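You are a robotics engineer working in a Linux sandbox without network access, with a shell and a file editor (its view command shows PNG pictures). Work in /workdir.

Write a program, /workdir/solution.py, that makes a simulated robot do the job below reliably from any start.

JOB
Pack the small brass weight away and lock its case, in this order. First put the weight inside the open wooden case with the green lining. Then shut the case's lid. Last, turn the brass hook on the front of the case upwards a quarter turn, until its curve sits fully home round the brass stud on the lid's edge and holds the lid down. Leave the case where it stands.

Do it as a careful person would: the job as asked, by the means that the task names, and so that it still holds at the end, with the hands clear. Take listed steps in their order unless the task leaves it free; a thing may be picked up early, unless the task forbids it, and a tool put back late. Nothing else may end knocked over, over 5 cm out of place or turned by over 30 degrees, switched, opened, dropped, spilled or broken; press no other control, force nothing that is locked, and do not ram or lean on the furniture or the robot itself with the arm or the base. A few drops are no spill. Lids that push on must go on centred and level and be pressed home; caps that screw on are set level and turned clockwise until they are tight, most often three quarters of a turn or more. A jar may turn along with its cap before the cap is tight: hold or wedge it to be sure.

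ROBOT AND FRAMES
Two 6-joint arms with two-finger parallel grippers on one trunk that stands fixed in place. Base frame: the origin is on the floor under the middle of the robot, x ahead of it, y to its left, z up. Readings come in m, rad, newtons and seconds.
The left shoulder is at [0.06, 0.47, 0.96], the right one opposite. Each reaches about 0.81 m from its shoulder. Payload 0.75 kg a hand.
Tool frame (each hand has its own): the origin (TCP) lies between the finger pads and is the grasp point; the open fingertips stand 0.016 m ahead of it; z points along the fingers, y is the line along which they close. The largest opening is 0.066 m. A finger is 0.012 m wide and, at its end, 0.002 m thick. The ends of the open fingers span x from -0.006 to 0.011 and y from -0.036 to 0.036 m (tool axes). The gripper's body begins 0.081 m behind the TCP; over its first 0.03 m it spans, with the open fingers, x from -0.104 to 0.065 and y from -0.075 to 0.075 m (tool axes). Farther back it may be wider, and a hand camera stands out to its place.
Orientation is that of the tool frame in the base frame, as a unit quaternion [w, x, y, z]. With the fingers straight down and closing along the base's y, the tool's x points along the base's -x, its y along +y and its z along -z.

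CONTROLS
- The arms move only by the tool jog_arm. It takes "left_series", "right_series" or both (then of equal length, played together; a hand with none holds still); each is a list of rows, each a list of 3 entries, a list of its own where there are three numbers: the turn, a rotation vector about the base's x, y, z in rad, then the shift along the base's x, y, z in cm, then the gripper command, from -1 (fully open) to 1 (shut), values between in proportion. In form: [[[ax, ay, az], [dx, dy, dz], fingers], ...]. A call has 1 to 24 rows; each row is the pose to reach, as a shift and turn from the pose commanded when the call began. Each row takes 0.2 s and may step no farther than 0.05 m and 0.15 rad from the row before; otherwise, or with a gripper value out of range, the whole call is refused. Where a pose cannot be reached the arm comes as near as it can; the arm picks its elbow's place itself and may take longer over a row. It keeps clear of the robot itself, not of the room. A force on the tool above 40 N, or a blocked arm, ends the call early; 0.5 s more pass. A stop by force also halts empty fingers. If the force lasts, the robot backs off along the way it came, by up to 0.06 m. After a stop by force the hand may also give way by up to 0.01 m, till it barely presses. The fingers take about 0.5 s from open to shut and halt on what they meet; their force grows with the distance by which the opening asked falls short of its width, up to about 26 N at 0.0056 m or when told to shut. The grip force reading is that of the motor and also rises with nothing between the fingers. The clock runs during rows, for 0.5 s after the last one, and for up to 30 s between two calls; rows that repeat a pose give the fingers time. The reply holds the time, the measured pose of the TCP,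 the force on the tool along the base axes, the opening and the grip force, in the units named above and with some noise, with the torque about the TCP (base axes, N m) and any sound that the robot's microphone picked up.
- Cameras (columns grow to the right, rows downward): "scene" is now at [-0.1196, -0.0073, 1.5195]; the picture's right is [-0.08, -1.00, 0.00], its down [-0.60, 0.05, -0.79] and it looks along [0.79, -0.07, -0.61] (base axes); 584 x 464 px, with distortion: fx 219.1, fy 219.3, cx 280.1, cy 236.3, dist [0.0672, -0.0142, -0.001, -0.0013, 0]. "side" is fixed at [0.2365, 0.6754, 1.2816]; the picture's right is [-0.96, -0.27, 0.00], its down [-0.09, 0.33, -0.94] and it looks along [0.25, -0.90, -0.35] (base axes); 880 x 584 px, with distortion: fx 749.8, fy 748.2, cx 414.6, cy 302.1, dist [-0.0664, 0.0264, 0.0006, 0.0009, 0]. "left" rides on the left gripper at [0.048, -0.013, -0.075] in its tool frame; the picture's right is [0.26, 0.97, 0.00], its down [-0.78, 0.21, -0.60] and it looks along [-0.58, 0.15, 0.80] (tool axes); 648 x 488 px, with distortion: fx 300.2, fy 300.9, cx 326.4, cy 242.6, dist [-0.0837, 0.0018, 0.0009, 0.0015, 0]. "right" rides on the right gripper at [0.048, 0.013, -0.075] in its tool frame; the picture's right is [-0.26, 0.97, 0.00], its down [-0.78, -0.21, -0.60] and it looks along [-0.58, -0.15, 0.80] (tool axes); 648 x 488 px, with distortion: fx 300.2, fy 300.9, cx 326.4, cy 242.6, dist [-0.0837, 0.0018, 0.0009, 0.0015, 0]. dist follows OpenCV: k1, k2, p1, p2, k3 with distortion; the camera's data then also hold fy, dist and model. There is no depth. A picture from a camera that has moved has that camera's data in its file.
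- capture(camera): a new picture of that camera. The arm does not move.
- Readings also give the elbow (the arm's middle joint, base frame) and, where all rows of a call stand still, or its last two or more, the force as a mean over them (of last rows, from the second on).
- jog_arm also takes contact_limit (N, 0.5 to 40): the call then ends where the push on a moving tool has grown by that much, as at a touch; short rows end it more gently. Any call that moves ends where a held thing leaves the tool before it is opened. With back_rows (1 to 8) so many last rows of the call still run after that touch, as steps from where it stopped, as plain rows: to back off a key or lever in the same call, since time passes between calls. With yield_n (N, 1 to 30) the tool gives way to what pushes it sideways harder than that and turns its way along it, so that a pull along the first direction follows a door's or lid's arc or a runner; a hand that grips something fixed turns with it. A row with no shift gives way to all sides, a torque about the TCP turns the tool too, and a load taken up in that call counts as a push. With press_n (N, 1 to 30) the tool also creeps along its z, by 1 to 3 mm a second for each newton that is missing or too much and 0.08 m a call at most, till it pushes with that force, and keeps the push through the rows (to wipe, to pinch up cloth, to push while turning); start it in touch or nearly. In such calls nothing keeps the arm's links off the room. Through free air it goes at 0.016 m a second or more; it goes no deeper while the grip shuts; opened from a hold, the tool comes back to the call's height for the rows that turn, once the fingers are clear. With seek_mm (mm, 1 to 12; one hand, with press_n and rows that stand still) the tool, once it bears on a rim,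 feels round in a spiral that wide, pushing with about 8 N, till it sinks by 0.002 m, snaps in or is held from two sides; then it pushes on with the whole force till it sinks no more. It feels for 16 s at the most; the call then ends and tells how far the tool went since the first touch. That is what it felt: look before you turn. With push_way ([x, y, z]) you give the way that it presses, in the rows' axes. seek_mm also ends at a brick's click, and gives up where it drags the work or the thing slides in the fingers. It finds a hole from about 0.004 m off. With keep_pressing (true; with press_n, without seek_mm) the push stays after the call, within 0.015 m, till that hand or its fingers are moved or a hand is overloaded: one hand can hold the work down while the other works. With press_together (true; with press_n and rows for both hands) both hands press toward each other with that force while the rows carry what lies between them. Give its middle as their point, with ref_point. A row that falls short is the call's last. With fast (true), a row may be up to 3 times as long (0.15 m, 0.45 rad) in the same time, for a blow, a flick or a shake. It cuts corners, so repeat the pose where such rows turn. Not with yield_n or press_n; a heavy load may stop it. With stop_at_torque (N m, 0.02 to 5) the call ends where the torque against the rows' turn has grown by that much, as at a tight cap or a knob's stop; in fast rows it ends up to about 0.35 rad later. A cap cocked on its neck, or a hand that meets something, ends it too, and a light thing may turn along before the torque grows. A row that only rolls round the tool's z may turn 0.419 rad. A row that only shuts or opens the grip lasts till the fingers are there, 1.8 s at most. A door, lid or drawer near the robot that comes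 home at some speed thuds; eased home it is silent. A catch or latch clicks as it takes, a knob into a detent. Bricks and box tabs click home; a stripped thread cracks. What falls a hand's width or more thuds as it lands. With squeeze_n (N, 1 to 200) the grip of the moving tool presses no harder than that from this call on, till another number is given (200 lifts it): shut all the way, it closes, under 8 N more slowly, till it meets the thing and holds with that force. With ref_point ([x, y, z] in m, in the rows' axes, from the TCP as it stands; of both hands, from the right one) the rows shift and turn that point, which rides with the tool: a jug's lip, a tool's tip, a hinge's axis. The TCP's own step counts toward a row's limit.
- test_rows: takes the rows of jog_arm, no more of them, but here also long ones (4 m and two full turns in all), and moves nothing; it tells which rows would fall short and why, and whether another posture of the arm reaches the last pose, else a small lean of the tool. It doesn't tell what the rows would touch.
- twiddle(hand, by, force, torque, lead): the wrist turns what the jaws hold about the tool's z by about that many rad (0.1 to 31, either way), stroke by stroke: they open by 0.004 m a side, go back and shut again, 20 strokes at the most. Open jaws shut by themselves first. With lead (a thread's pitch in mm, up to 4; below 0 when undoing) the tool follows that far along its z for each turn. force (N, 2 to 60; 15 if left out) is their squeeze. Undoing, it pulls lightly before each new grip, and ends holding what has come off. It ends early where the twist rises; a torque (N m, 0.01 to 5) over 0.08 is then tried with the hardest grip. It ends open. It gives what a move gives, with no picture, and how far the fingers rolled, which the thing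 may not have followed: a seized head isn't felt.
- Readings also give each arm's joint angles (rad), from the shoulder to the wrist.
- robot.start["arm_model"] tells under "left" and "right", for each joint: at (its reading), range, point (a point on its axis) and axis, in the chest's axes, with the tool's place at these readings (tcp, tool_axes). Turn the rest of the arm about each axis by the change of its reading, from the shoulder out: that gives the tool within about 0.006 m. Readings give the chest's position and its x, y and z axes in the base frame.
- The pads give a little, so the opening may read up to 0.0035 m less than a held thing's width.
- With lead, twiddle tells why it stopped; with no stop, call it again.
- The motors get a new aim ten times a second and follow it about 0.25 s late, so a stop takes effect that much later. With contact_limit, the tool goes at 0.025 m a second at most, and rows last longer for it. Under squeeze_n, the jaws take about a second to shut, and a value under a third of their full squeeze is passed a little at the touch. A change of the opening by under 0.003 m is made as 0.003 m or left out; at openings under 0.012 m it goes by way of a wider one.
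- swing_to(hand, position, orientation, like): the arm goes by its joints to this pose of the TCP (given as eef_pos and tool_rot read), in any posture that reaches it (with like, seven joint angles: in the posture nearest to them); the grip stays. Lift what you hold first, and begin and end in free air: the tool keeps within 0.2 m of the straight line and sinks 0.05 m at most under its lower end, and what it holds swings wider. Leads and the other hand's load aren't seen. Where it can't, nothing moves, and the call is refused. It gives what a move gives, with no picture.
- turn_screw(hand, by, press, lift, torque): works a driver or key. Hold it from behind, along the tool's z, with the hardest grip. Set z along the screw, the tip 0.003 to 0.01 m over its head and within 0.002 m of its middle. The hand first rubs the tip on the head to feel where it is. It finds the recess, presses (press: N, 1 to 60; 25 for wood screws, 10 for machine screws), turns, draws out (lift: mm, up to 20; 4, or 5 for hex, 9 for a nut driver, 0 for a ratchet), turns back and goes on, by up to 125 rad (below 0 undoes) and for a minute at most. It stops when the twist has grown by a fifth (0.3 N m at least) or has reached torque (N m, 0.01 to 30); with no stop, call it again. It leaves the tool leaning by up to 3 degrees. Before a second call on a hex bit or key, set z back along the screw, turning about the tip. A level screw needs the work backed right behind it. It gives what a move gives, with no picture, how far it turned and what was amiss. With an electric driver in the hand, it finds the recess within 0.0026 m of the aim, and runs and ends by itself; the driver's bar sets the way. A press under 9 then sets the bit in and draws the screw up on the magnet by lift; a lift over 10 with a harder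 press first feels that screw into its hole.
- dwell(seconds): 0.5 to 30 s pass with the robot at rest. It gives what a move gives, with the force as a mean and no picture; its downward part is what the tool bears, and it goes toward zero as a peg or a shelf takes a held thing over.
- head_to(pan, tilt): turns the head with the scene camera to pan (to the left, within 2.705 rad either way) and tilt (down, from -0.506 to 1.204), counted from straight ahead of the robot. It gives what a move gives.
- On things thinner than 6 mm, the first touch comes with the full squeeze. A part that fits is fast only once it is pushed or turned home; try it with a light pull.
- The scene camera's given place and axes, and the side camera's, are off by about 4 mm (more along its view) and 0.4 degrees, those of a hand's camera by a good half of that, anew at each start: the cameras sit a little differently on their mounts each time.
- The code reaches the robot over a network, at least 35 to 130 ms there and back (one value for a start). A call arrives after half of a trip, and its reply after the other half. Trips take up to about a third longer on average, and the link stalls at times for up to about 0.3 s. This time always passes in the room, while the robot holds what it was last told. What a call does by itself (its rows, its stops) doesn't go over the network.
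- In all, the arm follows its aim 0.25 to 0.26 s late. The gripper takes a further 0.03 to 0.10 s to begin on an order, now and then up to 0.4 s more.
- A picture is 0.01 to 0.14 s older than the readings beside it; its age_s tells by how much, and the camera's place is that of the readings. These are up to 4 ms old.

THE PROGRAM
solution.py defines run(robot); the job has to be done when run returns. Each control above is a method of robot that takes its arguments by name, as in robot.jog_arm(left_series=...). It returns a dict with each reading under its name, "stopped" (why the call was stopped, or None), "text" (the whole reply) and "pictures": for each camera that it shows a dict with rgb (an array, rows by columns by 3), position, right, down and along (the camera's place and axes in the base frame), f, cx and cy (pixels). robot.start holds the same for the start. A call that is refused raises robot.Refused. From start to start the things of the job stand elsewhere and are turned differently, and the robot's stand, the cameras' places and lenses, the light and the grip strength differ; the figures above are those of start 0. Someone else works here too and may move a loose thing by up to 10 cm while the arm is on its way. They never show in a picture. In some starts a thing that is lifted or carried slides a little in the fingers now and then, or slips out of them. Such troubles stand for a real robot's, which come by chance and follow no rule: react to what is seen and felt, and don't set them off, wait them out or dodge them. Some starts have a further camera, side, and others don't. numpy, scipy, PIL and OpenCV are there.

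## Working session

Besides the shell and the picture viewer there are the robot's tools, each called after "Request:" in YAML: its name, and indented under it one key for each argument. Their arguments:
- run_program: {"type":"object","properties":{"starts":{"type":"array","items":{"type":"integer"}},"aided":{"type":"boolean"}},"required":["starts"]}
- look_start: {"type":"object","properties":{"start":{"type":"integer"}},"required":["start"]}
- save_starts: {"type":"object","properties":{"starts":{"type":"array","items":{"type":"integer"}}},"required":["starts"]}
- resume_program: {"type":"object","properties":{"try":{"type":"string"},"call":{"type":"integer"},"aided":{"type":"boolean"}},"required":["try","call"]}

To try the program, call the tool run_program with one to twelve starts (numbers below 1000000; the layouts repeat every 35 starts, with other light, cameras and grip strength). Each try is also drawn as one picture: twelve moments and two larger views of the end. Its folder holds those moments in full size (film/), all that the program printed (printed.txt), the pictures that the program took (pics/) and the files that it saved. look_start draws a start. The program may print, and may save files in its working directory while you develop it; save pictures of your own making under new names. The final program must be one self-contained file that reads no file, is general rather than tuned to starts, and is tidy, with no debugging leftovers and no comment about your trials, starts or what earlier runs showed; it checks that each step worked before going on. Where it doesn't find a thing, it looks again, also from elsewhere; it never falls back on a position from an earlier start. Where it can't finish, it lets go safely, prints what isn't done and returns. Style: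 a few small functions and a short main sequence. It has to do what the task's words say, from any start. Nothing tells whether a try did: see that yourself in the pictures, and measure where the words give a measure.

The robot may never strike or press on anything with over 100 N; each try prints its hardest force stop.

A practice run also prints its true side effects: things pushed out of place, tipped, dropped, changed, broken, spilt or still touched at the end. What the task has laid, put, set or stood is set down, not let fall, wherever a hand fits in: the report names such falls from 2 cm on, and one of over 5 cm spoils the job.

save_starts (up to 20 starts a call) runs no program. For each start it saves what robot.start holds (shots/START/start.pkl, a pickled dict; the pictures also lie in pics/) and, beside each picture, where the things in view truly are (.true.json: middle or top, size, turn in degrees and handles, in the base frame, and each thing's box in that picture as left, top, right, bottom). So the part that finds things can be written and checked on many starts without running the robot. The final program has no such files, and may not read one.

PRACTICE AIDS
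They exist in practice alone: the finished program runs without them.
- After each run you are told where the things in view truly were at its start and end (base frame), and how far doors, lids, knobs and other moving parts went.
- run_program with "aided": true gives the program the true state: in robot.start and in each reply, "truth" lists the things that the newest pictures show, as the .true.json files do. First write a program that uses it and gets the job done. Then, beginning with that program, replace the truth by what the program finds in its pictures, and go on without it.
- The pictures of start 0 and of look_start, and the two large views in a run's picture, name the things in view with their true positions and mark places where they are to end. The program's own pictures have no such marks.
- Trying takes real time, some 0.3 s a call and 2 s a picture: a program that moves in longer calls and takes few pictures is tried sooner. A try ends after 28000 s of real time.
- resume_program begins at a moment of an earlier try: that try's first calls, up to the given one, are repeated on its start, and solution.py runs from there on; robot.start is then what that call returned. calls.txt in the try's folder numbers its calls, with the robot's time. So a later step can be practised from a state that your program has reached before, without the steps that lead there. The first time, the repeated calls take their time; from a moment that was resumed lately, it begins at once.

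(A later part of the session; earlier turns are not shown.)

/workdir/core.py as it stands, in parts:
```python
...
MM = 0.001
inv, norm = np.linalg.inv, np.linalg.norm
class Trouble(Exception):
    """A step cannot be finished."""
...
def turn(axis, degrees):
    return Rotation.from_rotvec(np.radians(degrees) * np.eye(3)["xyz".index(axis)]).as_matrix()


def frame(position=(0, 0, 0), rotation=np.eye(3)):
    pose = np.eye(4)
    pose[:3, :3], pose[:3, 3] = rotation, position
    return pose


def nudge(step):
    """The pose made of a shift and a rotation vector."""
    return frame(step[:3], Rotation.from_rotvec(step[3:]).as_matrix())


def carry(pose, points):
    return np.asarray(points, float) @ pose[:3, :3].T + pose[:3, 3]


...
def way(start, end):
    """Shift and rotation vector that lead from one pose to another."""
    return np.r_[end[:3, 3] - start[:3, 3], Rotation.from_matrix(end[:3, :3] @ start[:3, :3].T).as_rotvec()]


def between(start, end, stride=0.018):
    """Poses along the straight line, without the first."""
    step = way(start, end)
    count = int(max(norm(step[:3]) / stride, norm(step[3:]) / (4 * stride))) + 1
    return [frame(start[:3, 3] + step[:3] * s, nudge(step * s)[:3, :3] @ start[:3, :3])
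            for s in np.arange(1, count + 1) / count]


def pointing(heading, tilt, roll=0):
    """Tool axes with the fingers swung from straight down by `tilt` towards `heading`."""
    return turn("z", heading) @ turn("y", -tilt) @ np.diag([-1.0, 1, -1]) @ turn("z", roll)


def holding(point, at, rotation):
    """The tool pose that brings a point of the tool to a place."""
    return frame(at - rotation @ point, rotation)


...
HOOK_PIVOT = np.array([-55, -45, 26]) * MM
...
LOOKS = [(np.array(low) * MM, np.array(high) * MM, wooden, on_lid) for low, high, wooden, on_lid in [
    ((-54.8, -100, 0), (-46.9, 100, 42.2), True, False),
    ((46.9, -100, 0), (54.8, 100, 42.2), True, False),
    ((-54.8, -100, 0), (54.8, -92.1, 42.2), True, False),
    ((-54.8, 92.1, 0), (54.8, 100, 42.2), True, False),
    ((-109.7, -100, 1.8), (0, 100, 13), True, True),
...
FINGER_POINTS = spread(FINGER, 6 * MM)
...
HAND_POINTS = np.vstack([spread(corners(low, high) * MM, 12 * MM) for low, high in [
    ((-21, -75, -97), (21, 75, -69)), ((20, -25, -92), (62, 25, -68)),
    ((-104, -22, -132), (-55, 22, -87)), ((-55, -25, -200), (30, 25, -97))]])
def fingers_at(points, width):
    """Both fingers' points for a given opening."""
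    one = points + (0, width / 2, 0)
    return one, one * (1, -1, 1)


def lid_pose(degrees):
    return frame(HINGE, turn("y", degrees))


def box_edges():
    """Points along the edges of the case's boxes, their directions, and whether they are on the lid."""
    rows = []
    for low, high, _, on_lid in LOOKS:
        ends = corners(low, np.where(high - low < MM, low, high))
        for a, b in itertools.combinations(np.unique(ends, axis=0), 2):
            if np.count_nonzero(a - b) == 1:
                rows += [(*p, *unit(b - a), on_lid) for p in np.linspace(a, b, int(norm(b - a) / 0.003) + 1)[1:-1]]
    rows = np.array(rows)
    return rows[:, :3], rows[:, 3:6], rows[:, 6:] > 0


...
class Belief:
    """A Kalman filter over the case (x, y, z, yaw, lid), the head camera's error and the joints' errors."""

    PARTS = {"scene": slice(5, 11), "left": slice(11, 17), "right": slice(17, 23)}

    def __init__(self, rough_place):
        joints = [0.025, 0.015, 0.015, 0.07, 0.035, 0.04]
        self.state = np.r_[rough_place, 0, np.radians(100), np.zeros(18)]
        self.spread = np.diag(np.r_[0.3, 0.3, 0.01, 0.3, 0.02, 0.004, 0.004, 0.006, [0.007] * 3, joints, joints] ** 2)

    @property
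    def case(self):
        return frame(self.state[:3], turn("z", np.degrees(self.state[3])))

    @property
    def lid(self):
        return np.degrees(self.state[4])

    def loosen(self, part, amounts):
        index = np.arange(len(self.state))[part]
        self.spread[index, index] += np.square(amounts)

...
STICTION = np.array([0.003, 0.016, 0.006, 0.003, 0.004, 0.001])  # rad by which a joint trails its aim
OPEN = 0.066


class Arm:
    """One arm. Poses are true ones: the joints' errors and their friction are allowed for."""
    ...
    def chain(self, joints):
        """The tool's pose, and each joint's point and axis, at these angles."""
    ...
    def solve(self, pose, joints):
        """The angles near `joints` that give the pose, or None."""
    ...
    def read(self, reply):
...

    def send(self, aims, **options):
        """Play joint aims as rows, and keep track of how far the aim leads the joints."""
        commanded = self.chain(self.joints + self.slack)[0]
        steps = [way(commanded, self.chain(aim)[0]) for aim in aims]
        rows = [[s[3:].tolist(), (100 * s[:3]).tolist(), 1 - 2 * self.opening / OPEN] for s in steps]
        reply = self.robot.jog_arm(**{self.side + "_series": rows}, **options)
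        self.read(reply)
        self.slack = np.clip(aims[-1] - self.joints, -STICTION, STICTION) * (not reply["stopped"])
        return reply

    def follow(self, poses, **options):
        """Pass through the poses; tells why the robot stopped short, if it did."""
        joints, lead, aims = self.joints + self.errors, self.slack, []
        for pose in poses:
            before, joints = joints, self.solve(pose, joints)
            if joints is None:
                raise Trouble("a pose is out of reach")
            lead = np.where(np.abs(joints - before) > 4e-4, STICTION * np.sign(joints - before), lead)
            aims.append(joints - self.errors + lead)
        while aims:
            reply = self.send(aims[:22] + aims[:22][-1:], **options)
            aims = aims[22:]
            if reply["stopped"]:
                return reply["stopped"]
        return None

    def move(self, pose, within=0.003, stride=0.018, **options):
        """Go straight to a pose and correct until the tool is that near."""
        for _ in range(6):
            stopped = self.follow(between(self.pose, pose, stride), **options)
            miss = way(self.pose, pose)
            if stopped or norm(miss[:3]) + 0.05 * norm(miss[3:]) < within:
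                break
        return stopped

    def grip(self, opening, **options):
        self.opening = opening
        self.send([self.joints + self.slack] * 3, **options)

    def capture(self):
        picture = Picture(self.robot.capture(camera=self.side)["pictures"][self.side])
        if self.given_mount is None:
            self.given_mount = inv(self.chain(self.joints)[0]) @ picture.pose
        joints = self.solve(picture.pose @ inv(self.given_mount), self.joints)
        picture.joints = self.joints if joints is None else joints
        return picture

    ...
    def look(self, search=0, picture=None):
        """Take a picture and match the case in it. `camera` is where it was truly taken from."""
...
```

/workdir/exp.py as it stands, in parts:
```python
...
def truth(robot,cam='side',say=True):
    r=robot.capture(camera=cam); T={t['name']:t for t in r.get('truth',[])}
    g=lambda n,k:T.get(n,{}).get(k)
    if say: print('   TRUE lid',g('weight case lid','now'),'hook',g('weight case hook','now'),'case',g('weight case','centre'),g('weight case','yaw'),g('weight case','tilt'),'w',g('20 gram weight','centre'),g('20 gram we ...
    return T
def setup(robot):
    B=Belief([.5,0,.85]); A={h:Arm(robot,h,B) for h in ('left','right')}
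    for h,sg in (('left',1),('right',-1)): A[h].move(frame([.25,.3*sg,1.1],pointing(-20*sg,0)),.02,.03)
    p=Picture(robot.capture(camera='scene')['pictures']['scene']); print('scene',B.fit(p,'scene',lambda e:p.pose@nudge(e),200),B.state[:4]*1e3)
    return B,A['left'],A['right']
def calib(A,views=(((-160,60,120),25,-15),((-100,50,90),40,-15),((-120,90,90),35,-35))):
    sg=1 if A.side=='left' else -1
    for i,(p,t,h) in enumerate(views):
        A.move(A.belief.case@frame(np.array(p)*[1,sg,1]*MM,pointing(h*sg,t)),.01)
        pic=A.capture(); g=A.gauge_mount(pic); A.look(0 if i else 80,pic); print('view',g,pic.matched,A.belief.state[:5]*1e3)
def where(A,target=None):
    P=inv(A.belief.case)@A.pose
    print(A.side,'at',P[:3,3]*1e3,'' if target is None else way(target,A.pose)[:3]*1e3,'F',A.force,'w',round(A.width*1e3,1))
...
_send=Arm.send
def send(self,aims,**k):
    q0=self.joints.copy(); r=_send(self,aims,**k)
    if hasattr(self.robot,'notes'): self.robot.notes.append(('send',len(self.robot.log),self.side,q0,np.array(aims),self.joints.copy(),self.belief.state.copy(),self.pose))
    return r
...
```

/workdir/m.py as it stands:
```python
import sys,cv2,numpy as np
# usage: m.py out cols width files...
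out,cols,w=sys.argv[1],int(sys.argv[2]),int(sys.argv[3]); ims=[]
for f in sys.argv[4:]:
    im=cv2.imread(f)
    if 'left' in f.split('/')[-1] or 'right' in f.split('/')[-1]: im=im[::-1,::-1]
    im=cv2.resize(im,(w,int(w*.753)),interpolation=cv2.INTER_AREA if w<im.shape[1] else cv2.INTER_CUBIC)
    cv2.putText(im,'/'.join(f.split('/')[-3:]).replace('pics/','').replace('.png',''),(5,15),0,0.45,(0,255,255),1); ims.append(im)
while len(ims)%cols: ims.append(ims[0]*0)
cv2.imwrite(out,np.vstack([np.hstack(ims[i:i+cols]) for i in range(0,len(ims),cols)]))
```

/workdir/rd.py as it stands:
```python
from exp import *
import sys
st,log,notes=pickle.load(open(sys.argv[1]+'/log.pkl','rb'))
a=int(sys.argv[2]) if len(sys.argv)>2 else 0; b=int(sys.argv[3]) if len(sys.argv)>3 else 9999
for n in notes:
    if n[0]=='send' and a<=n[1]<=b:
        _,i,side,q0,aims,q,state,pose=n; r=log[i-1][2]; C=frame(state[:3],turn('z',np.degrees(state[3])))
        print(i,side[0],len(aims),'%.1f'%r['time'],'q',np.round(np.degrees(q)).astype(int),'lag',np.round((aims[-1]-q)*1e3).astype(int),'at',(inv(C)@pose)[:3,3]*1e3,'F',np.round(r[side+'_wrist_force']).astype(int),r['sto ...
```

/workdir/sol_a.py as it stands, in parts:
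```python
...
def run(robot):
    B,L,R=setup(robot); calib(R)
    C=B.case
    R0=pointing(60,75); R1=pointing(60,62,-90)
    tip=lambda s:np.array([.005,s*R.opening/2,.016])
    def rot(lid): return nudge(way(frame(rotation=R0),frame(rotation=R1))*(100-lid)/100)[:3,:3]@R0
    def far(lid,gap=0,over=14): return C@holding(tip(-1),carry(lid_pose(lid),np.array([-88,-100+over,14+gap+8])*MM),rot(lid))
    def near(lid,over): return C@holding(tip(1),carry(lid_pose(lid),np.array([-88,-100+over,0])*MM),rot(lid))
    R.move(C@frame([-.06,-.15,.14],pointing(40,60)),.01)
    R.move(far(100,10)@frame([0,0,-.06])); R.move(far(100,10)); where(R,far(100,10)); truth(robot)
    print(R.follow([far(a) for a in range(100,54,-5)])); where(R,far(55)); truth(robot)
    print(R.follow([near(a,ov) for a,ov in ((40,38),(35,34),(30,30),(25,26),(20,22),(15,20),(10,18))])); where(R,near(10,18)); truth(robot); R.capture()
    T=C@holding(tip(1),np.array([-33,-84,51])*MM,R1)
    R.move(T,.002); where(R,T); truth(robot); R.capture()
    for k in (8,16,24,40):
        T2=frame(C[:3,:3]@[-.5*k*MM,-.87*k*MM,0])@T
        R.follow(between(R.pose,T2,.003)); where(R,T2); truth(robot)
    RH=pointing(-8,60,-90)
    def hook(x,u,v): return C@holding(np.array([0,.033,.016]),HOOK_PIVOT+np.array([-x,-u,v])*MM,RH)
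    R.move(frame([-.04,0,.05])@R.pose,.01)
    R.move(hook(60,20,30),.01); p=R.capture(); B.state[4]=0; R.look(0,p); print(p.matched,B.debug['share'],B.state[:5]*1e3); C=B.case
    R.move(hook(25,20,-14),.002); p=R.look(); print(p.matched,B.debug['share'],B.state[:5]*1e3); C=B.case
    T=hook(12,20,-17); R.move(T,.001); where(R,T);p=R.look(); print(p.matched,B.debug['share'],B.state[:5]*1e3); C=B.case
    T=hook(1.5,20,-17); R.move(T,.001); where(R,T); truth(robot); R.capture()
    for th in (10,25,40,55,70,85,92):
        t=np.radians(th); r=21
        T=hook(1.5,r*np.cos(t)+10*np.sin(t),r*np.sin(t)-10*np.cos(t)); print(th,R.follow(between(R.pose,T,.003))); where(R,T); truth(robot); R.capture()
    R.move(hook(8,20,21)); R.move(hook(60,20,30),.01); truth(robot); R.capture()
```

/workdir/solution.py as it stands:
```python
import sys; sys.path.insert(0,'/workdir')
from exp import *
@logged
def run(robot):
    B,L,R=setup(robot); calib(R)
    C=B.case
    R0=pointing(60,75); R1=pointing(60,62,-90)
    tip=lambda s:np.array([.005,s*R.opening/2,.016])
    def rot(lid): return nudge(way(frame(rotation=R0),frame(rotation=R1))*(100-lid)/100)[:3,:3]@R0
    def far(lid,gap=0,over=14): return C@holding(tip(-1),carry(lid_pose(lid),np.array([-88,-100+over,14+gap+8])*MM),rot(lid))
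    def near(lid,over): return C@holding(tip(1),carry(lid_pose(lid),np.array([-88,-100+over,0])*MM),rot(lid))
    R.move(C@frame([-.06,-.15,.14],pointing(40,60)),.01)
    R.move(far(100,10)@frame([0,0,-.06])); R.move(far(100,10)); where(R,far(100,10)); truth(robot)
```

```bash
cd /workdir
cat > t2.py <<'EOF'
from exp import *
import time
class R: pass
for s in range(35):
    st=pickle.load(open(f'shots/{s}/start.pkl','rb'))
    print(s,np.array(st['left_eef_pos'])*1e3,np.array(st['right_eef_pos'])*1e3,np.round(st['chest position'],3),end='\n' if s%2 else ' | ')
r=R(); r.start=st; B=Belief([.5,0,.85])
for side in ('left','right'):
    A=Arm(r,side,B); q=np.array([0,0,np.pi/2,0,0,0]); T,p,a=A.chain(q); print(p*1e3,a,T[:3,3]*1e3)
for e in (.3,.4,.5,.6,.7,.8,.9,1):
    q=np.array([0,0,e,0,0,0]); T,p,a=A.chain(q); print(e,norm(p[4]-p[1]))
print(len(FINGER_POINTS),len(HAND_POINTS))
t=time.time(); [A.chain(q) for _ in range(100)]; print((time.time()-t)*10,'ms')
EOF
python3 t2.py
```

```text
0 [ 259.3  130.7 1112.2] [ 265.4 -117.3 1112.6] [ 0. -0.  1.] | 1 [ 288.4  206.8 1113.2] [ 277.   -86.2 1111.6] [-0. -0.  1.]
2 [ 264.9  118.5 1111.8] [ 315.5 -161.3 1112.2] [-0. -0.  1.] | 3 [ 355.6  686.2 1098.3] [ 289.3 -203.9 1112.8] [ 0. -0.  1.]
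4 [ 262.4  124.7 1111.4] [ 281.5  -70.2 1111.7] [-0.  0.  1.] | 5 [ 271.9  102.5 1111.2] [ 260.9 -127.2 1112.3] [-0.  0.  1.]
6 [ 264.2  119.5 1111.9] [ 310.4 -171.2 1147.2] [-0. -0.  1.] | 7 [ 328.1  260.1 1112.4] [ 278.5  -80.6 1111.4] [-0. -0.  1.]
8 [ 283.1   66.3 1111.2] [ 302.8 -183.5 1112.5] [-0. -0.  1.] | 9 [ 287.6   41.3 1111.2] [ 322.1 -267.2 1112.9] [ 0. -0.  1.]
10 [ 287.9   38.7 1110.1] [ 306.6 -178.  1112. ] [ 0. -0.  1.] | 11 [ 266.   115.7 1112.1] [ 266.  -117.  1111.5] [ 0. -0.  1.]
12 [ 283.1   62.3 1111.4] [ 265.9 -116.2 1112.1] [-0. -0.  1.] | 13 [ 295.8  196.2 1112.5] [ 300.6 -470.1 1158.1] [-0.  0.  1.]
14 [ 310.3  171.1 1112.3] [ 272.6  -99.  1111.5] [ 0. -0.  1.] | 15 [ 271.9  102.1 1111.6] [ 265.2 -117.5 1112. ] [0. 0. 1.]
16 [ 260.6  128.2 1142.2] [ 314.6 -163.4 1112. ] [0. 0. 1.] | 17 [ 269.1  109.  1111.4] [ 276.4  -87.9 1111. ] [-0.  0.  1.]
18 [ 285.    56.  1110.9] [ 289.4 -204.9 1112.7] [-0. -0.  1.] | 19 [ 298.9  190.6 1134.5] [ 286.   -52.9 1110.8] [-0. -0.  1.]
20 [ 266.4  115.3 1111.7] [ 309.9 -172.7 1112.3] [-0.  0.  1.] | 21 [ 268.6  110.7 1111.5] [ 278.3  -81.  1111.1] [0. 0. 1.]
22 [ 313.3  166.1 1111.9] [ 271.8 -100.1 1111.4] [-0.  0.  1.] | 23 [ 304.8  741.8 1099.8] [ 278.   -83.1 1111.4] [0. 0. 1.]
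24 [ 300.5  188.2 1112.8] [ 276.   -89.5 1111.9] [-0. -0.  1.] | 25 [ 282.6   67.5 1111.4] [ 266.6 -113.8 1112.4] [-0. -0.  1.]
26 [ 275.6   91.5 1111. ] [ 257.3 -132.4 1112.6] [ 0. -0.  1.] | 27 [ 278.6   80.6 1111.3] [ 336.  -249.1 1112.7] [-0. -0.  1.]
28 [ 268.9  109.4 1111.9] [ 261.1 -125.8 1112. ] [-0.  0.  1.] | 29 [ 305.6  178.8 1113. ] [ 268.  -111.1 1111.8] [-0.  0.  1.]
30 [ 274.4   95.2 1132.2] [ 259.1 -130.2 1112.1] [0. 0. 1.] | 31 [ 344.9  284.2 1112.6] [ 287.4  -43.8 1110.8] [-0. -0.  1.]
32 [ 313.3  165.2 1112.8] [ 285.7  -52.3 1110.7] [-0.  0.  1.] | 33 [ 270.7  105.2 1111.4] [ 261.4 -125.1 1112.3] [0. 0. 1.]
34 [ 282.2   69.3 1111.2] [ 309.6 -172.8 1138. ] [ 0. -0.  1.] | [[  60.4  469.9  911.7]
 [  60.4  469.9  959.8]
 [ 119.9  469.9 1259.8]
 [ 319.9  469.8 1259.9]
 [ 419.9  469.8 1259.8]
 [ 524.6  469.7 1259.8]] [[ 0.  0. -1.]
 [ 0.  1.  0.]
 [ 0.  1.  0.]
 [-1.  0.  0.]
 [ 0.  1.  0.]
 [-1.  0.  0.]] [ 619.6  469.7 1259.8]
[[  60.  -470.1  911.8]
 [  60.  -470.1  959.8]
 [ 119.6 -470.2 1259.8]
 [ 319.6 -470.3 1259.8]
 [ 419.6 -470.3 1259.7]
 [ 524.3 -470.4 1259.7]] [[ 0.  0.  1.]
 [ 0.  1.  0.]
 [ 0.  1.  0.]
 [ 1. -0. -0.]
 [ 0.  1.  0.]
 [ 1. -0. -0.]] [ 619.3 -470.4 1259.7]
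0.3 0.6050334119894066
0.4 0.602702009299811
0.5 0.5988643085316995
0.6 0.5935299047111458
0.7 0.5867121350441298
0.8 0.5784280456971176
0.9 0.5686983493516383
1 0.5575473736490203
332 475
0.057053565979003906 ms
```

```bash
cd /workdir; python3 - <<'EOF'
s=open('core.py').read()
s=s.replace('''def box_edges():''','''def gap(points, low, high):
    """How far the nearest of the points is from a box; below 0 if it is inside."""
    beyond = np.maximum(low - points, points - high)
    return (norm(np.maximum(beyond, 0), axis=1) + np.minimum(beyond.max(1), 0)).min()


def box_edges():''')
s=s.replace('''    def loosen(self, part, amounts):''','''    def obstacles(self):
        """Boxes to keep off: the case, its hook, the counter, and the covered things to the left of the work."""
        case, height = self.case, self.state[2]
        boxes = [(case @ lid_pose(self.lid) if on_lid else case, low - MM, high + MM)
                 for low, high, _, on_lid in LOOKS[:6]]
        boxes += [(case, HOOK_PIVOT - (0.007, 0.034, 0.01), HOOK_PIVOT + 0.006), (case, (-2, -2, -1), (2, 2, 0))]
        left = max(carry(case, (0.055, 0.1, 0))[1], self.leftmost)
        return boxes + [(np.eye(4), (0.43, left + 0.07, 0), (2, 2, height + 0.2)),
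                        (np.eye(4), (0.48, left + 0.12, 0), (2, 2, height + 0.4))]

    def loosen(self, part, amounts):''')
s=s.replace('''joints, joints] ** 2)
''','''joints, joints] ** 2)
        self.leftmost = -1
''')
s=s.replace('''    @property
    def errors(self):''','''    def posture(self, pose):
        """The angles that give the pose with the wrist bent its usual way, or None."""
        joints = self.solve(pose, READY)
        if joints is None:
            return None
        if np.sin(joints[4]) < 0:
            joints = joints * (1, 1, 1, 1, -1, 1) + np.pi * np.array([0, 0, 0, 1, 0, 1])
        return (joints + np.pi) % (2 * np.pi) - np.pi

    def risk(self, joints, width):
        """About 1 at a touch, a stretched arm, a straight wrist or a joint's stop, and far less well away."""
        if joints is None:
            return np.inf
        pose, points, _ = self.chain(joints)
        fingers = carry(pose, np.vstack(fingers_at(FINGER_POINTS, width)))
        forearm = np.linspace(points[2], points[4], 12)
        gaps = [(gap(carry(inv(place), part), low, high) - girth) / scale
                for place, low, high in self.belief.obstacles()
                for part, girth, scale in ((fingers, 0, 0.003), (carry(pose, HAND_POINTS), 0, 0.006),
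                                           (forearm, 0.035, 0.008))]
        margins = np.r_[joints - self.limits[:, 0], self.limits[:, 1] - joints, joints[4] - 0.15, joints[2] - 0.6]
        return np.exp(-np.clip(np.r_[gaps, margins / 0.1], -20, 20)).sum()

    def route(self, pose):
        """The safest of a few ways to a pose, as joint angles: direct, or drawn back and up at the ends."""
        def drawn_back(end, amount):
            return self.posture(frame((0, 0, amount / 2)) @ end @ frame((0, 0, -amount)))

        start, goal, routes = self.joints + self.errors, self.posture(pose), []
        for leave, arrive in itertools.product((0, 0.05, 0.12), repeat=2):
            stops = [start, drawn_back(self.pose, leave) if leave else start, drawn_back(pose, arrive), goal]
            if all(stop is not None for stop in stops):
                legs = [np.linspace(a, b, int(np.abs((b - a) * (2, 2, 2, 1, 1, 1)).max() / 0.1 + 1.999))[1:]
                        for a, b in zip(stops, stops[1:])]
                routes.append(np.vstack(legs + [goal]))
        if not routes:
            raise Trouble("a pose is out of reach")
        return min(routes, key=lambda route: sum(self.risk(joints, self.width) + 0.01 for joints in route))

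    @property
    def errors(self):''')
s=s.replace('''OPEN = 0.066
''','''READY = np.array([0.7, 0.3, 1.4, 0, 1, 0])
OPEN = 0.066
''')
a=s.index('    def send(self'); b=s.index('    def grip(self')
s=s[:a]+'''    def send(self, aims, **options):
        """Play joint aims as rows; tells why the robot stopped short, if it did."""
        commanded = self.chain(self.joints + self.slack)[0]
        steps = [way(commanded, self.chain(aim)[0]) for aim in aims]
        rows = [[s[3:].tolist(), (100 * s[:3]).tolist(), 1 - 2 * self.opening / OPEN] for s in steps]
        reply = self.robot.jog_arm(**{self.side + "_series": rows}, **options)
        self.read(reply)
        self.reply = reply
        self.slack = np.clip(aims[-1] - self.joints, -STICTION, STICTION) * (not reply["stopped"])
        return reply["stopped"] or ("out of reach" if "out of reach" in reply["text"] else None)

    def play(self, postures, **options):
        """Pass through the postures, with each joint's aim leading it by its friction."""
        before, lead, aims = self.joints + self.errors, self.slack, []
        for joints in postures:
            lead = np.where(np.abs(joints - before) > 4e-4, STICTION * np.sign(joints - before), lead)
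            start = aims[-1] if aims else self.joints + self.slack
            step = way(self.chain(start)[0], self.chain(joints - self.errors + lead)[0])
            parts = int(max(norm(step[:3]) / 0.04, norm(step[3:]) / 0.12)) + 1
            aims += list(np.linspace(start, joints - self.errors + lead, parts + 1)[1:])
            before = joints
        while aims:
            stopped = self.send(aims[:22] + aims[:22][-1:], **options)
            aims = aims[22:]
            if stopped:
                raise Trouble(f"the {self.side} arm stopped short: {stopped}")

    def follow(self, poses, **options):
        postures = [self.joints + self.errors]
        for pose in poses:
            postures.append(self.solve(pose, postures[-1]))
            if postures[-1] is None:
                raise Trouble("a pose is out of reach")
        self.play(postures[1:], **options)

    def move(self, pose, within=0.003, stride=0.018):
        """Go straight to a pose and correct until the tool is that near."""
        for _ in range(6):
            miss = way(self.pose, pose)
            if norm(miss[:3]) + 0.05 * norm(miss[3:]) < within:
                break
            self.follow(between(self.pose, pose, stride))

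    def travel(self, pose, within=0.008):
        self.play(self.route(pose))
        self.move(pose, within)

'''+s[b:]
open('core.py','w').write(s)
s=open('exp.py').read()
s=s.replace("A.move(A.belief.case@frame(np.array(p)*[1,sg,1]*MM,pointing(h*sg,t)),.01)","A.travel(A.belief.case@frame(np.array(p)*[1,sg,1]*MM,pointing(h*sg,t)),.015)")
open('exp.py','w').write(s)
s=open('sol_a.py').read()
s=s.replace("    R.move(C@frame([-.06,-.15,.14],pointing(40,60)),.01)\n    R.move(far(100,10)@frame([0,0,-.06]));","    R.travel(far(100,10)@frame([0,0,-.05]));")
s=s.replace("R.move(frame([-.04,0,.05])@R.pose,.01)\n    R.move(hook(60,20,30),.01); p=R.capture(); B.state[4]=0;","B.state[4]=0; R.travel(hook(60,20,30),.01); p=R.capture();")
open('solution.py','w').write(s)
EOF
cat > t2.py <<'EOF'
from exp import *
import time
class R: pass
r=R(); r.start=pickle.load(open('shots/0/start.pkl','rb')); B=Belief([.55,.05,.85]); A=Arm(r,'right',B)
C=B.case
R0=pointing(60,75); R1=pointing(60,62,-90)
tip=lambda s:np.array([.005,s*A.opening/2,.016])
def rot(lid): return nudge(way(frame(rotation=R0),frame(rotation=R1))*(100-lid)/100)[:3,:3]@R0
def far(lid,gap=0,over=14): return C@holding(tip(-1),carry(lid_pose(lid),np.array([-88,-100+over,14+gap+8])*MM),rot(lid))
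def near(lid,over): return C@holding(tip(1),carry(lid_pose(lid),np.array([-88,-100+over,0])*MM),rot(lid))
for a in range(100,54,-15): q=A.posture(far(a)); print(a,np.degrees(q))
for a,ov in ((40,38),(25,26),(10,18)): print(a,np.degrees(A.posture(near(a,ov))))
RH=pointing(-8,60,-90)
def hook(x,u,v): return C@holding(np.array([0,.033,.016]),HOOK_PIVOT+np.array([-x,-u,v])*MM,RH)
print(np.degrees(A.posture(hook(1,20,-17))))
t=time.time(); ro=A.route(far(100,10)@frame([0,0,-.05])); print(len(ro),time.time()-t,max(A.risk(q,.066) for q in ro))
EOF
python3 t2.py
```

```text
100 [  31.1   41.9   68.9   97.    28.  -106.1]
85 [  31.9   37.8   75.2   97.4   28.4 -120.8]
70 [  32.8   34.4   81.4   98.5   28.2 -136.2]
55 [  33.8   31.8   87.   100.4   27.5 -152.3]
40 [  35.    34.2   78.    83.    25.6 -146.8]
25 [  36.    32.    84.1   86.7   23.6 -164.8]
10 [ 37.2  31.4  88.3  91.8  21.1 176.2]
[ 61.   50.2  61.5 -66.6  61.8  10. ]
32 0.38644957542419434 0.021713872058834422
```

```bash
cd /workdir; cat > solution.py <<'EOF'
import sys; sys.path.insert(0,'/workdir')
from exp import *
@logged
def run(robot):
    B,L,R=setup(robot); calib(R)
    C=B.case
    R0=pointing(60,75); R1=pointing(65,48,-85)
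    def rot(lid): return nudge(way(frame(rotation=R0),frame(rotation=R1))*(100-lid)/90)[:3,:3]@R0
    def pose(lid,over=14):
        tips=np.array([[5,33,16],[5,-33,16]])*MM@rot(lid).T@turn('y',lid)
        at=[-.087-tips[:,0].mean(),-.1+over*MM-tips[:,1].min(),-.011-tips[0,2]]
        return C@frame(carry(lid_pose(lid),at),rot(lid))
    print([np.degrees(R.posture(pose(a))).astype(int) for a in (100,70,40,10)])
    R.travel(pose(100,-30)); R.move(pose(100)); where(R,pose(100)); truth(robot)
    for lo,hi in ((70,100),(45,65),(20,40)):
        R.follow([pose(a) for a in range(hi,lo-1,-5)]); where(R,pose(lo)); truth(robot)
    R.move(pose(11),.002); where(R,pose(11)); truth(robot); R.capture()
    for k in (8,2,-4,-20):
        R.follow(between(R.pose,pose(11,k),.003)); where(R,pose(11,k)); truth(robot); print(R.reply['text'].count('sound'),[k for k in R.reply if 'sound' in k or 'hear' in k])
    RH=pointing(-8,60,-90)
    def hook(x,u,v): return C@holding(np.array([0,.033,.016]),HOOK_PIVOT+np.array([-x,-u,v])*MM,RH)
    B.state[4]=0; R.travel(hook(60,20,30),.01); p=R.look(); print(p.matched,B.debug['share'],B.state[:5]*1e3); C=B.case
    R.move(hook(25,20,-12),.002); p=R.look(); print(p.matched,B.debug['share'],B.state[:5]*1e3); C=B.case
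    T=hook(12,20,-17); R.move(T,.001); where(R,T);p=R.look(); print(p.matched,B.debug['share'],B.state[:5]*1e3); C=B.case
    T=hook(1.5,20,-17); R.move(T,.001); where(R,T); truth(robot); R.capture()
    for th in (10,25,40,55,70,85,92):
        t=np.radians(th); r=21
        T=hook(1.5,r*np.cos(t)+10*np.sin(t),r*np.sin(t)-10*np.cos(t)); R.follow(between(R.pose,T,.003)); where(R,T); truth(robot); R.capture()
    R.move(hook(8,20,21)); R.move(hook(60,20,30),.01); truth(robot); R.capture()
EOF
```

```text
(no output)
```

Request:
run_program:
  starts: [0]
  aided: true

```text
start 0: the program ran to its end; ended at 79 s after 79 calls; force stops 0; side effects: none; picture: runs/009_start0/film.png
truly, at the start (base frame, m): 20 gram weight middle [0.466, 0.151, 0.86], turned 46.0 degrees; weight case middle [0.55, 0.05, 0.872], turned -90.0 degrees; weight case lid middle [0.622, 0.05, 0.947], turned to 100.0 degrees (shut 0.0, open 100.0); weight case hook middle [0.491, -0.008, 0.873], turned to 90.0 degrees (shut 0.0, open 90.0); travelling microscope screw drum middle [0.554, 0.368, 1.12], turned to 0.0 degrees (shut 0.0, open 3600.0)
truly, at the end (base frame, m): 20 gram weight middle [0.466, 0.151, 0.86], turned 46.0 degrees; weight case middle [0.553, 0.05, 0.872], turned -88.0 degrees; weight case lid middle [0.553, 0.05, 0.902], turned to -0.0 degrees (shut 0.0, open 100.0); weight case hook middle [0.496, -0.01, 0.873], turned to 89.9 degrees (shut 0.0, open 90.0); travelling microscope screw drum middle [0.554, 0.368, 1.12], turned to 0.0 degrees (shut 0.0, open 3600.0); microscope bench third top drawer middle [0.539, 0.109, 0.678], slid to 0.0 (shut 0.0, open 0.37)
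truly, parts that move: weight case lid turns from 0 (shut) to 100 (open) degrees: 100 at the start, -0 to 100 on the way, -0 at the end; weight case hook turns from 0 (shut) to 90 (open) degrees: 90 at the start, 89.9 to 90 on the way, 89.9 at the end; travelling microscope screw drum turns from 0 (shut) to 3600 (open) degrees: 0 at the start, 0 to 0 on the way, 0 at the end; microscope bench third top drawer slides from 0 (shut) to 370 (open) mm: 0 at the start, 0 to 0 on the way, 0 at the end; microscope bench third upper drawer slides from 0 (shut) to 370 (open) mm: 0 at the start, 0 to 0 on the way, 0 at the end
UE lid 15.7 hook 90.0 case [0.55, 0.05, 0.872] -90.0 0 w [0.466, 0.151, 0.86] 0
right at [-36.8 -76.5  86.2] [ 0.1 -0.4 -0.6] F [-18.2 -14.5  -2.5] w 66.0
   TRUE lid 9.5 hook 90.0 case [0.55, 0.05, 0.872] -90.0 0 w [0.466, 0.151, 0.86] 0
right at [-35.1 -78.9  85.3] [ 1.7  3.2 -1.4] F [17.1 13.8 -2.8] w 66.0
   TRUE lid 8.7 hook 90.0 case [0.551, 0.051, 0.872] -90.0 0 w [0.466, 0.151, 0.86] 0
0 []
right at [-36.8 -89.   82.9] [ 0.1 -0.9 -3.9] F [18.5 15.  -4.1] w 66.0
   TRUE lid 3.8 hook 90.0 case [0.551, 0.051, 0.872] -90.0 0 w [0.466, 0.151, 0.86] 0
0 []
right at [-36.3 -95.   87.7] [ 0.5 -0.9  0.9] F [16.6 14.  -5.1] w 66.0
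   TRUE lid -0.0 hook 90.0 case [0.551, 0.051, 0.872] -90.0 0 w [0.466, 0.151, 0.86] 0
0 ['heard']
right at [ -36.7 -111.1   87.3] [ 0.1 -1.   0.6] F [15.4 12.8 -4.9] w 66.0
   TRUE lid -0.0 hook 90.0 case [0.551, 0.051, 0.872] -90.0 0 w [0.466, 0.151, 0.86] 0
0 []
True 0.9800664451827242 [548.8  48.9 847.9  -0.9   8.5]
True 0.9331306990881459 [548.6  48.3 848.   -0.3  13.3]
right at [-64.  -65.   45.4] [ 0.4  0.4 -0.2] F [ 8.2 13.6 -3.4] w 66.0
True 0.921875 [548.4  48.  848.   -0.2  16.2]
right at [-54.4 -65.   46.1] [-0.5  0.4  0.5] F [-12.1 -20.4   4.4] w 66.0
   TRUE lid -0.0 hook 90.0 case [0.551, 0.051, 0.872] -90.0 0 w [0.466, 0.151, 0.86] 0
right at [-54.4 -67.3  47. ] [-0.5  0.5 -9.4] F [10.3 20.3 -7. ] w 66.0
   TRUE lid -0.0 hook 90.0 case [0.551, 0.051, 0.872] -90.0 0 w [0.466, 0.151, 0.86] 0
right at [-55.7 -70.   52.3] [ -1.8  -1.4 -10.1] F [  6.7  11.8 -12. ] w 66.0
   TRUE lid -0.0 hook 90.0 case [0.551, 0.05, 0.872] -89.0 0 w [0.466, 0.151, 0.86] 0
right at [-51.8 -67.1  77. ] [2.  0.8 8.6] F [ 5.8 12.4 -6.9] w 66.0
   TRUE lid -0.0 hook 89.9 case [0.553, 0.05, 0.872] -88.0 0 w [0.466, 0.151, 0.86] 0
right at [-53.5 -64.6  79.2] [0.4 1.  5.2] F [ -3.3 -10.4  -2.3] w 66.0
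   TRUE lid -0.0 hook 89.9 case [0.553, 0.05, 0.872] -88.0 0 w [0.466, 0.151, 0.86] 0
right at [-54.  -62.1  83.7] [-0.2 -0.2  4.8] F [ -9.5 -19.5  -0.4] w 66.0
   TRUE lid -0.0 hook 89.9 case [0.553, 0.05, 0.872] -88.0 0 w [0.466, 0.151, 0.86] 0
right at [-54.3 -56.7  87. ] [-0.4  0.4  4.3] F [-11.3 -24.4   1.6] w 66.0
   TRUE lid -0.0 hook 89.9 case [0.553, 0.05, 0.872] -88.0 0 w [0.466, 0.151, 0.86] 0
right at [-54.6 -54.8  84.5] [-0.7 -0.2  0.6] F [-10.7 -25.1   0.6] w 66.0
   TRUE lid -0.0 hook 89.9 case [0.553, 0.05, 0.872] -88.0 0 w [0.466, 0.151, 0.86] 0
   TRUE lid -0.0 hook 89.9 case [0.553, 0.05, 0.872] -88.0 0 w [0.466, 0.151, 0.86] 0
```

```bash
cd /workdir; head -14 runs/009_start0/printed.txt | cut -c1-150; python3 -c "
import pickle
st,log,notes=pickle.load(open('runs/009_start0/log.pkl','rb'))
print([(i+1,l[2]['heard']) for i,l in enumerate(log) if 'heard' in l[2]])"; ls runs/009_start0/pics/*right.png | tail -13 | xargs -n1 basename | tr '\n' ' '; python3 m.py v/a.png 3 520 $(ls runs/009_start0/pics/*right.png | tail -13 | sed -n '1p;2p;4p;5p;7p;8p')
```

```text
scene True [553.3  54.3 854.9  -2.9]
view False True [ 548.2   48.8  851.5   -2.  1743.9]
view True True [ 549.1   49.4  849.    -0.9 1741.2]
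view True True [ 549.    49.3  849.2   -1.  1742.5]
[array([ 29,  46,  61,  89,  28, -98]), array([  29,   38,   67,   73,   34, -113]), array([  32,   33,   74,   58,   35, -128]), array([  38,   33,  
right at [ 80.9 -81.3 133.7] [ 1.   0.5 -1.9] F [ 1.5  1.1 -4.5] w 66.0
   TRUE lid 100.0 hook 90.0 case [0.55, 0.05, 0.872] -90.0 0 w [0.466, 0.151, 0.86] 0
right at [ 38.  -90.5 136.5] [ 0.   0.  -6.8] F [22.5 12.8 -4.4] w 66.0
   TRUE lid 87.5 hook 90.0 case [0.55, 0.05, 0.872] -90.0 0 w [0.466, 0.151, 0.86] 0
right at [  1.9 -91.4 135.5] [1.  0.3 3.7] F [20.7 12.6 -3.4] w 66.0
   TRUE lid 57.2 hook 90.0 case [0.55, 0.05, 0.872] -90.0 0 w [0.466, 0.151, 0.86] 0
right at [-32.6 -81.6  99. ] [-3.  -1.7 -2.5] F [6.9 3.3 1.3] w 66.0
   TRUE lid 15.7 hook 90.0 case [0.55, 0.05, 0.872] -90.0 0 w [0.466, 0.151, 0.86] 0
right at [-36.8 -76.5  86.2] [ 0.1 -0.4 -0.6] F [-18.2 -14.5  -2.5] w 66.0
[(32, 'thud')]
032_right.png 045_right.png 052_right.png 059_right.png 062_right.png 066_right.png 069_right.png 072_right.png 076_right.png 079_right.png 082_right.png 085_right.png 091_right.png 
```

View /workdir/v/a.png

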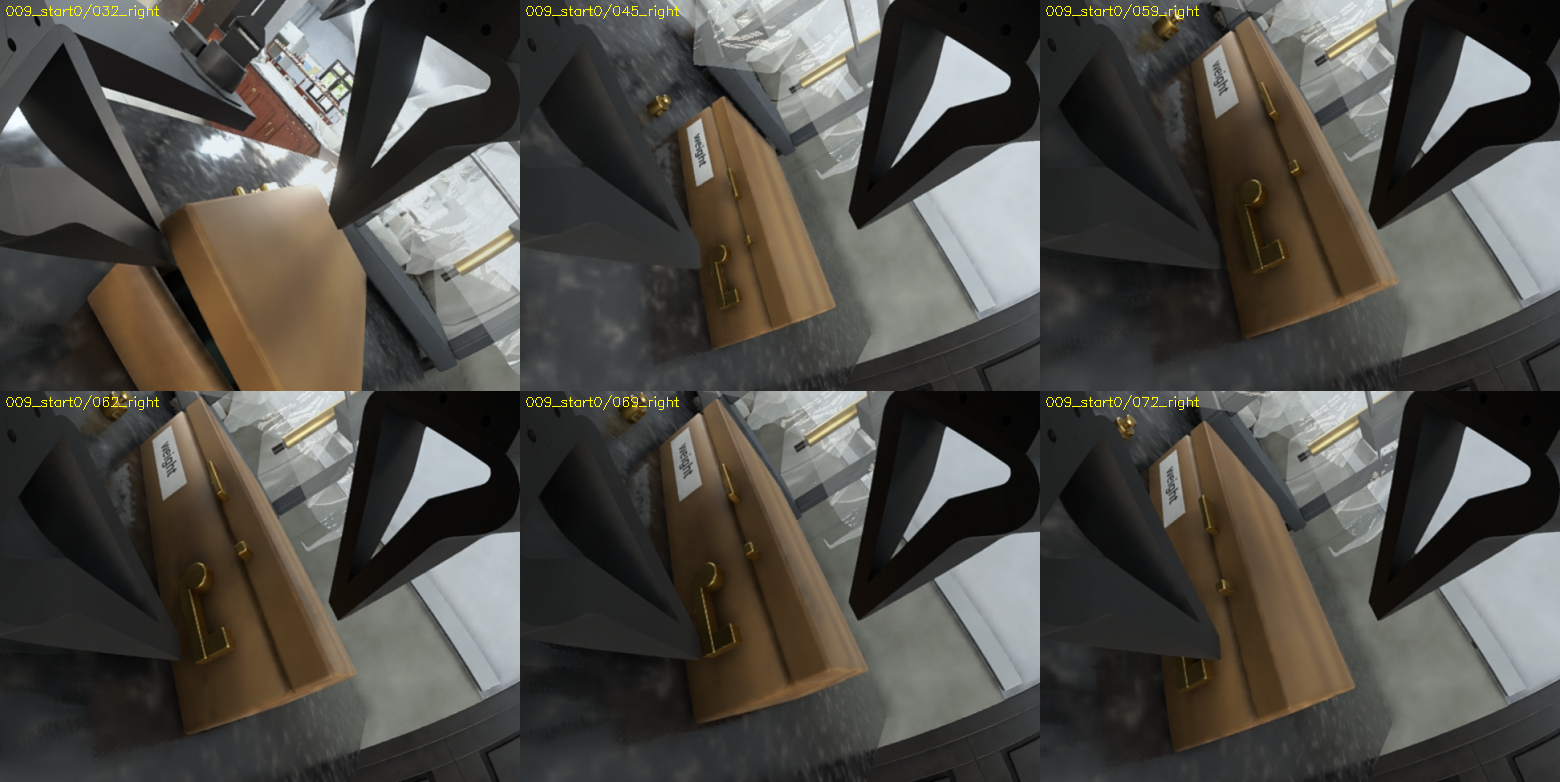

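```bash
cd /workdir; python3 rd.py runs/009_start0 40 80; cat > t2.py <<'EOF'
from exp import *
st,log,notes=pickle.load(open('runs/009_start0/log.pkl','rb'))
class R: pass
r=R(); r.start=st; A=Arm(r,'right',Belief([.5,0,.85])); L=[];T=[]
for n in notes:
    if n[0]=='send' and n[2]=='right':
        _,i,side,q0,aims,q,state,pose=n; rep=log[i-1][2]; P,p,a=A.chain(q)
        J=np.hstack([np.cross(a,P[:3,3]-p),a]); tau=-J@np.r_[rep['right_wrist_force'],rep['right_torque']]
        L.append(aims[-1]-q); T.append(tau)
        if i>=48: print(i,np.round(tau,2).tolist())
L=np.array(L);T=np.array(T)
for j in range(6): print(j,np.polyfit(L[:,j],T[:,j],1),np.corrcoef(L[:,j],T[:,j])[0,1].round(2))
EOF
python3 t2.py
```

```text
40 r 2 55.1 q [ 64  48  66 -69  63  14] lag [ -4 -26  14   6  -9   3] at [-77.3 -64.6  48. ] F [-2 -4 -3] 
41 r 2 56.0 q [ 64  48  67 -69  63  14] lag [ -3 -25   7   8  -4  -2] at [-77.3 -65.3  46.5] F [10 20 -4] 
42 r 2 57.0 q [ 64  48  67 -69  63  15] lag [ -2 -24   7   5   0  -7] at [-77.1 -65.2  46.1] F [ 8 19 -6] 
43 r 2 58.0 q [ 64  47  67 -69  63  14] lag [  4 -17   4   2   8  -5] at [-77.4 -65.2  49.3] F [11 22 -8] 
45 r 2 59.0 q [ 63  48  65 -69  62  13] lag [-2 29 -4 -3 -8  6] at [-63.4 -65.7  53.9] F [-12 -21   3] 
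46 r 2 60.0 q [ 63  48  65 -69  62  14] lag [ 4 23 -2 -1 -1 -6] at [-64.6 -66.2  47.2] F [-1  0  5] 
47 r 2 61.2 q [ 63  49  65 -69  62  14] lag [  3  15 -15   5   6  -6] at [-65.4 -66.6  42. ] F [ -9 -20   4] 
48 r 2 62.1 q [ 63  49  64 -69  62  13] lag [ -2 -19  -2  -1   5   7] at [-64.1 -65.1  44.6] F [-5 -8 -3] 
49 r 2 63.1 q [ 63  49  64 -69  62  13] lag [  3 -19  11  -6   3   6] at [-64.  -65.   45.4] F [ 8 14 -3] 
51 r 2 64.2 q [ 62  50  63 -69  62  12] lag [-5 15 -4 -2 -7 -4] at [-54.4 -65.   46.1] F [-12 -20   4] 
54 r 5 65.8 q [ 62  50  63 -69  62  11] lag [ -4 -34  11   0  -3  -5] at [-54.4 -67.3  47. ] F [10 20 -7] 
57 r 7 67.9 q [ 62  48  64 -68  62  10] lag [ -3 -27   0  -7   6   6] at [-55.7 -70.   52.3] F [  7  12 -12] 
60 r 7 70.0 q [ 62  47  62 -68  63   9] lag [ -2 -10   9  -4  -3   9] at [-51.8 -67.1  77. ] F [ 6 12 -7] 
63 r 3 71.3 q [ 62  47  62 -68  63   9] lag [  2  22  -5  11   4 -10] at [-53.5 -64.6  79.2] F [ -3 -10  -2] 
66 r 3 72.5 q [ 62  47  60 -67  63   8] lag [  4  28 -11  -2   8  -6] at [-54.  -62.1  83.7] F [-10 -20   0] 
69 r 3 73.8 q [ 62  48  58 -66  64   6] lag [ 3 24 -3 -6  3  7] at [-54.3 -56.7  87. ] F [-11 -24   2] 
72 r 3 75.1 q [ 62  49  57 -66  65   5] lag [ 2 17 -6 -3  0 -2] at [-54.6 -54.8  84.5] F [-11 -25   1] 
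75 r 2 76.2 q [ 62  47  62 -67  64   8] lag [  2 -34  15 -11  -8  10] at [-60.7 -65.1  75.1] F [12 26 -5] 
76 r 2 77.1 q [ 63  46  63 -67  63   8] lag [  1 -11  -1   2  -2  -2] at [-60.9 -65.8  84.8] F [13 26 -4] 
77 r 4 78.5 q [ 68  40  71 -68  67  13] lag [  2 -10   5   7  -1   2] at [-112.7  -65.9   96.1] F [10 21 -6] 
48 [0.95, -2.54, -3.11, -1.28, -1.22, -0.06]
49 [-2.27, -0.94, 2.36, 0.5, 3.21, -0.01]
51 [3.43, 1.14, -3.53, -0.95, -4.43, -0.03]
54 [-3.84, -2.93, 2.33, 0.44, 4.02, 0.02]
57 [-2.41, -6.38, -1.11, -0.81, 3.14, 0.09]
60 [-2.49, -3.88, 0.11, -0.49, 2.46, -0.04]
63 [2.64, -1.62, -2.74, -0.69, -1.71, 0.08]
66 [3.64, -0.57, -3.94, -0.97, -3.56, 0.01]
69 [4.86, 0.66, -3.94, -0.73, -4.62, -0.01]
72 [5.51, -0.07, -4.37, -1.07, -4.8, -0.08]
75 [-5.22, -2.1, 3.81, 0.56, 5.05, -0.04]
76 [-4.61, -1.84, 3.93, 0.75, 4.94, -0.05]
77 [-3.6, -3.02, 2.78, 0.71, 4.67, 0.08]
0 [40.8  0.2] 0.06
1 [63.8 -0.7] 0.64
2 [149.   -0.5] 0.59
3 [ 6.3 -0.2] 0.1
4 [-46.2   0. ] -0.16
5 [-0.9 -0. ] -0.14
```

```bash
cd /workdir; cat > t2.py <<'EOF'
import cv2,numpy as np
d='runs/009_start0/pics/'
a=[cv2.resize((255*(cv2.imread(d+n+'_right.png')[::-1,::-1][180:380,130:330]/255.)**.6).astype(np.uint8),(400,400),interpolation=cv2.INTER_CUBIC) for n in ('062','066','069','072')]
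import glob
print(sorted(glob.glob(d+'*side.png')))
b=[cv2.resize(cv2.imread(d+n+'_side.png')[365:465,320:420],(400,400),interpolation=cv2.INTER_CUBIC) for n in ('061','065','068','071')]
cv2.imwrite('v/a.png',np.vstack([np.hstack(a),np.hstack(b)]))
EOF
python3 t2.py
```

```text
['runs/009_start0/pics/000_side.png', 'runs/009_start0/pics/018_side.png', 'runs/009_start0/pics/020_side.png', 'runs/009_start0/pics/023_side.png', 'runs/009_start0/pics/025_side.png', 'runs/009_start0/pics/031_side.png', 'runs/009_start0/pics/034_side.png', 'runs/009_start0/pics/036_side.png', 'runs/009_start0/pics/039_side.png', 'runs/009_start0/pics/041_side.png', 'runs/009_start0/pics/061_side.png', 'runs/009_start0/pics/065_side.png', 'runs/009_start0/pics/068_side.png', 'runs/009_start0/pics/071_side.png', 'runs/009_start0/pics/075_side.png', 'runs/009_start0/pics/078_side.png', 'runs/009_start0/pics/081_side.png', 'runs/009_start0/pics/084_side.png', 'runs/009_start0/pics/090_side.png']
```

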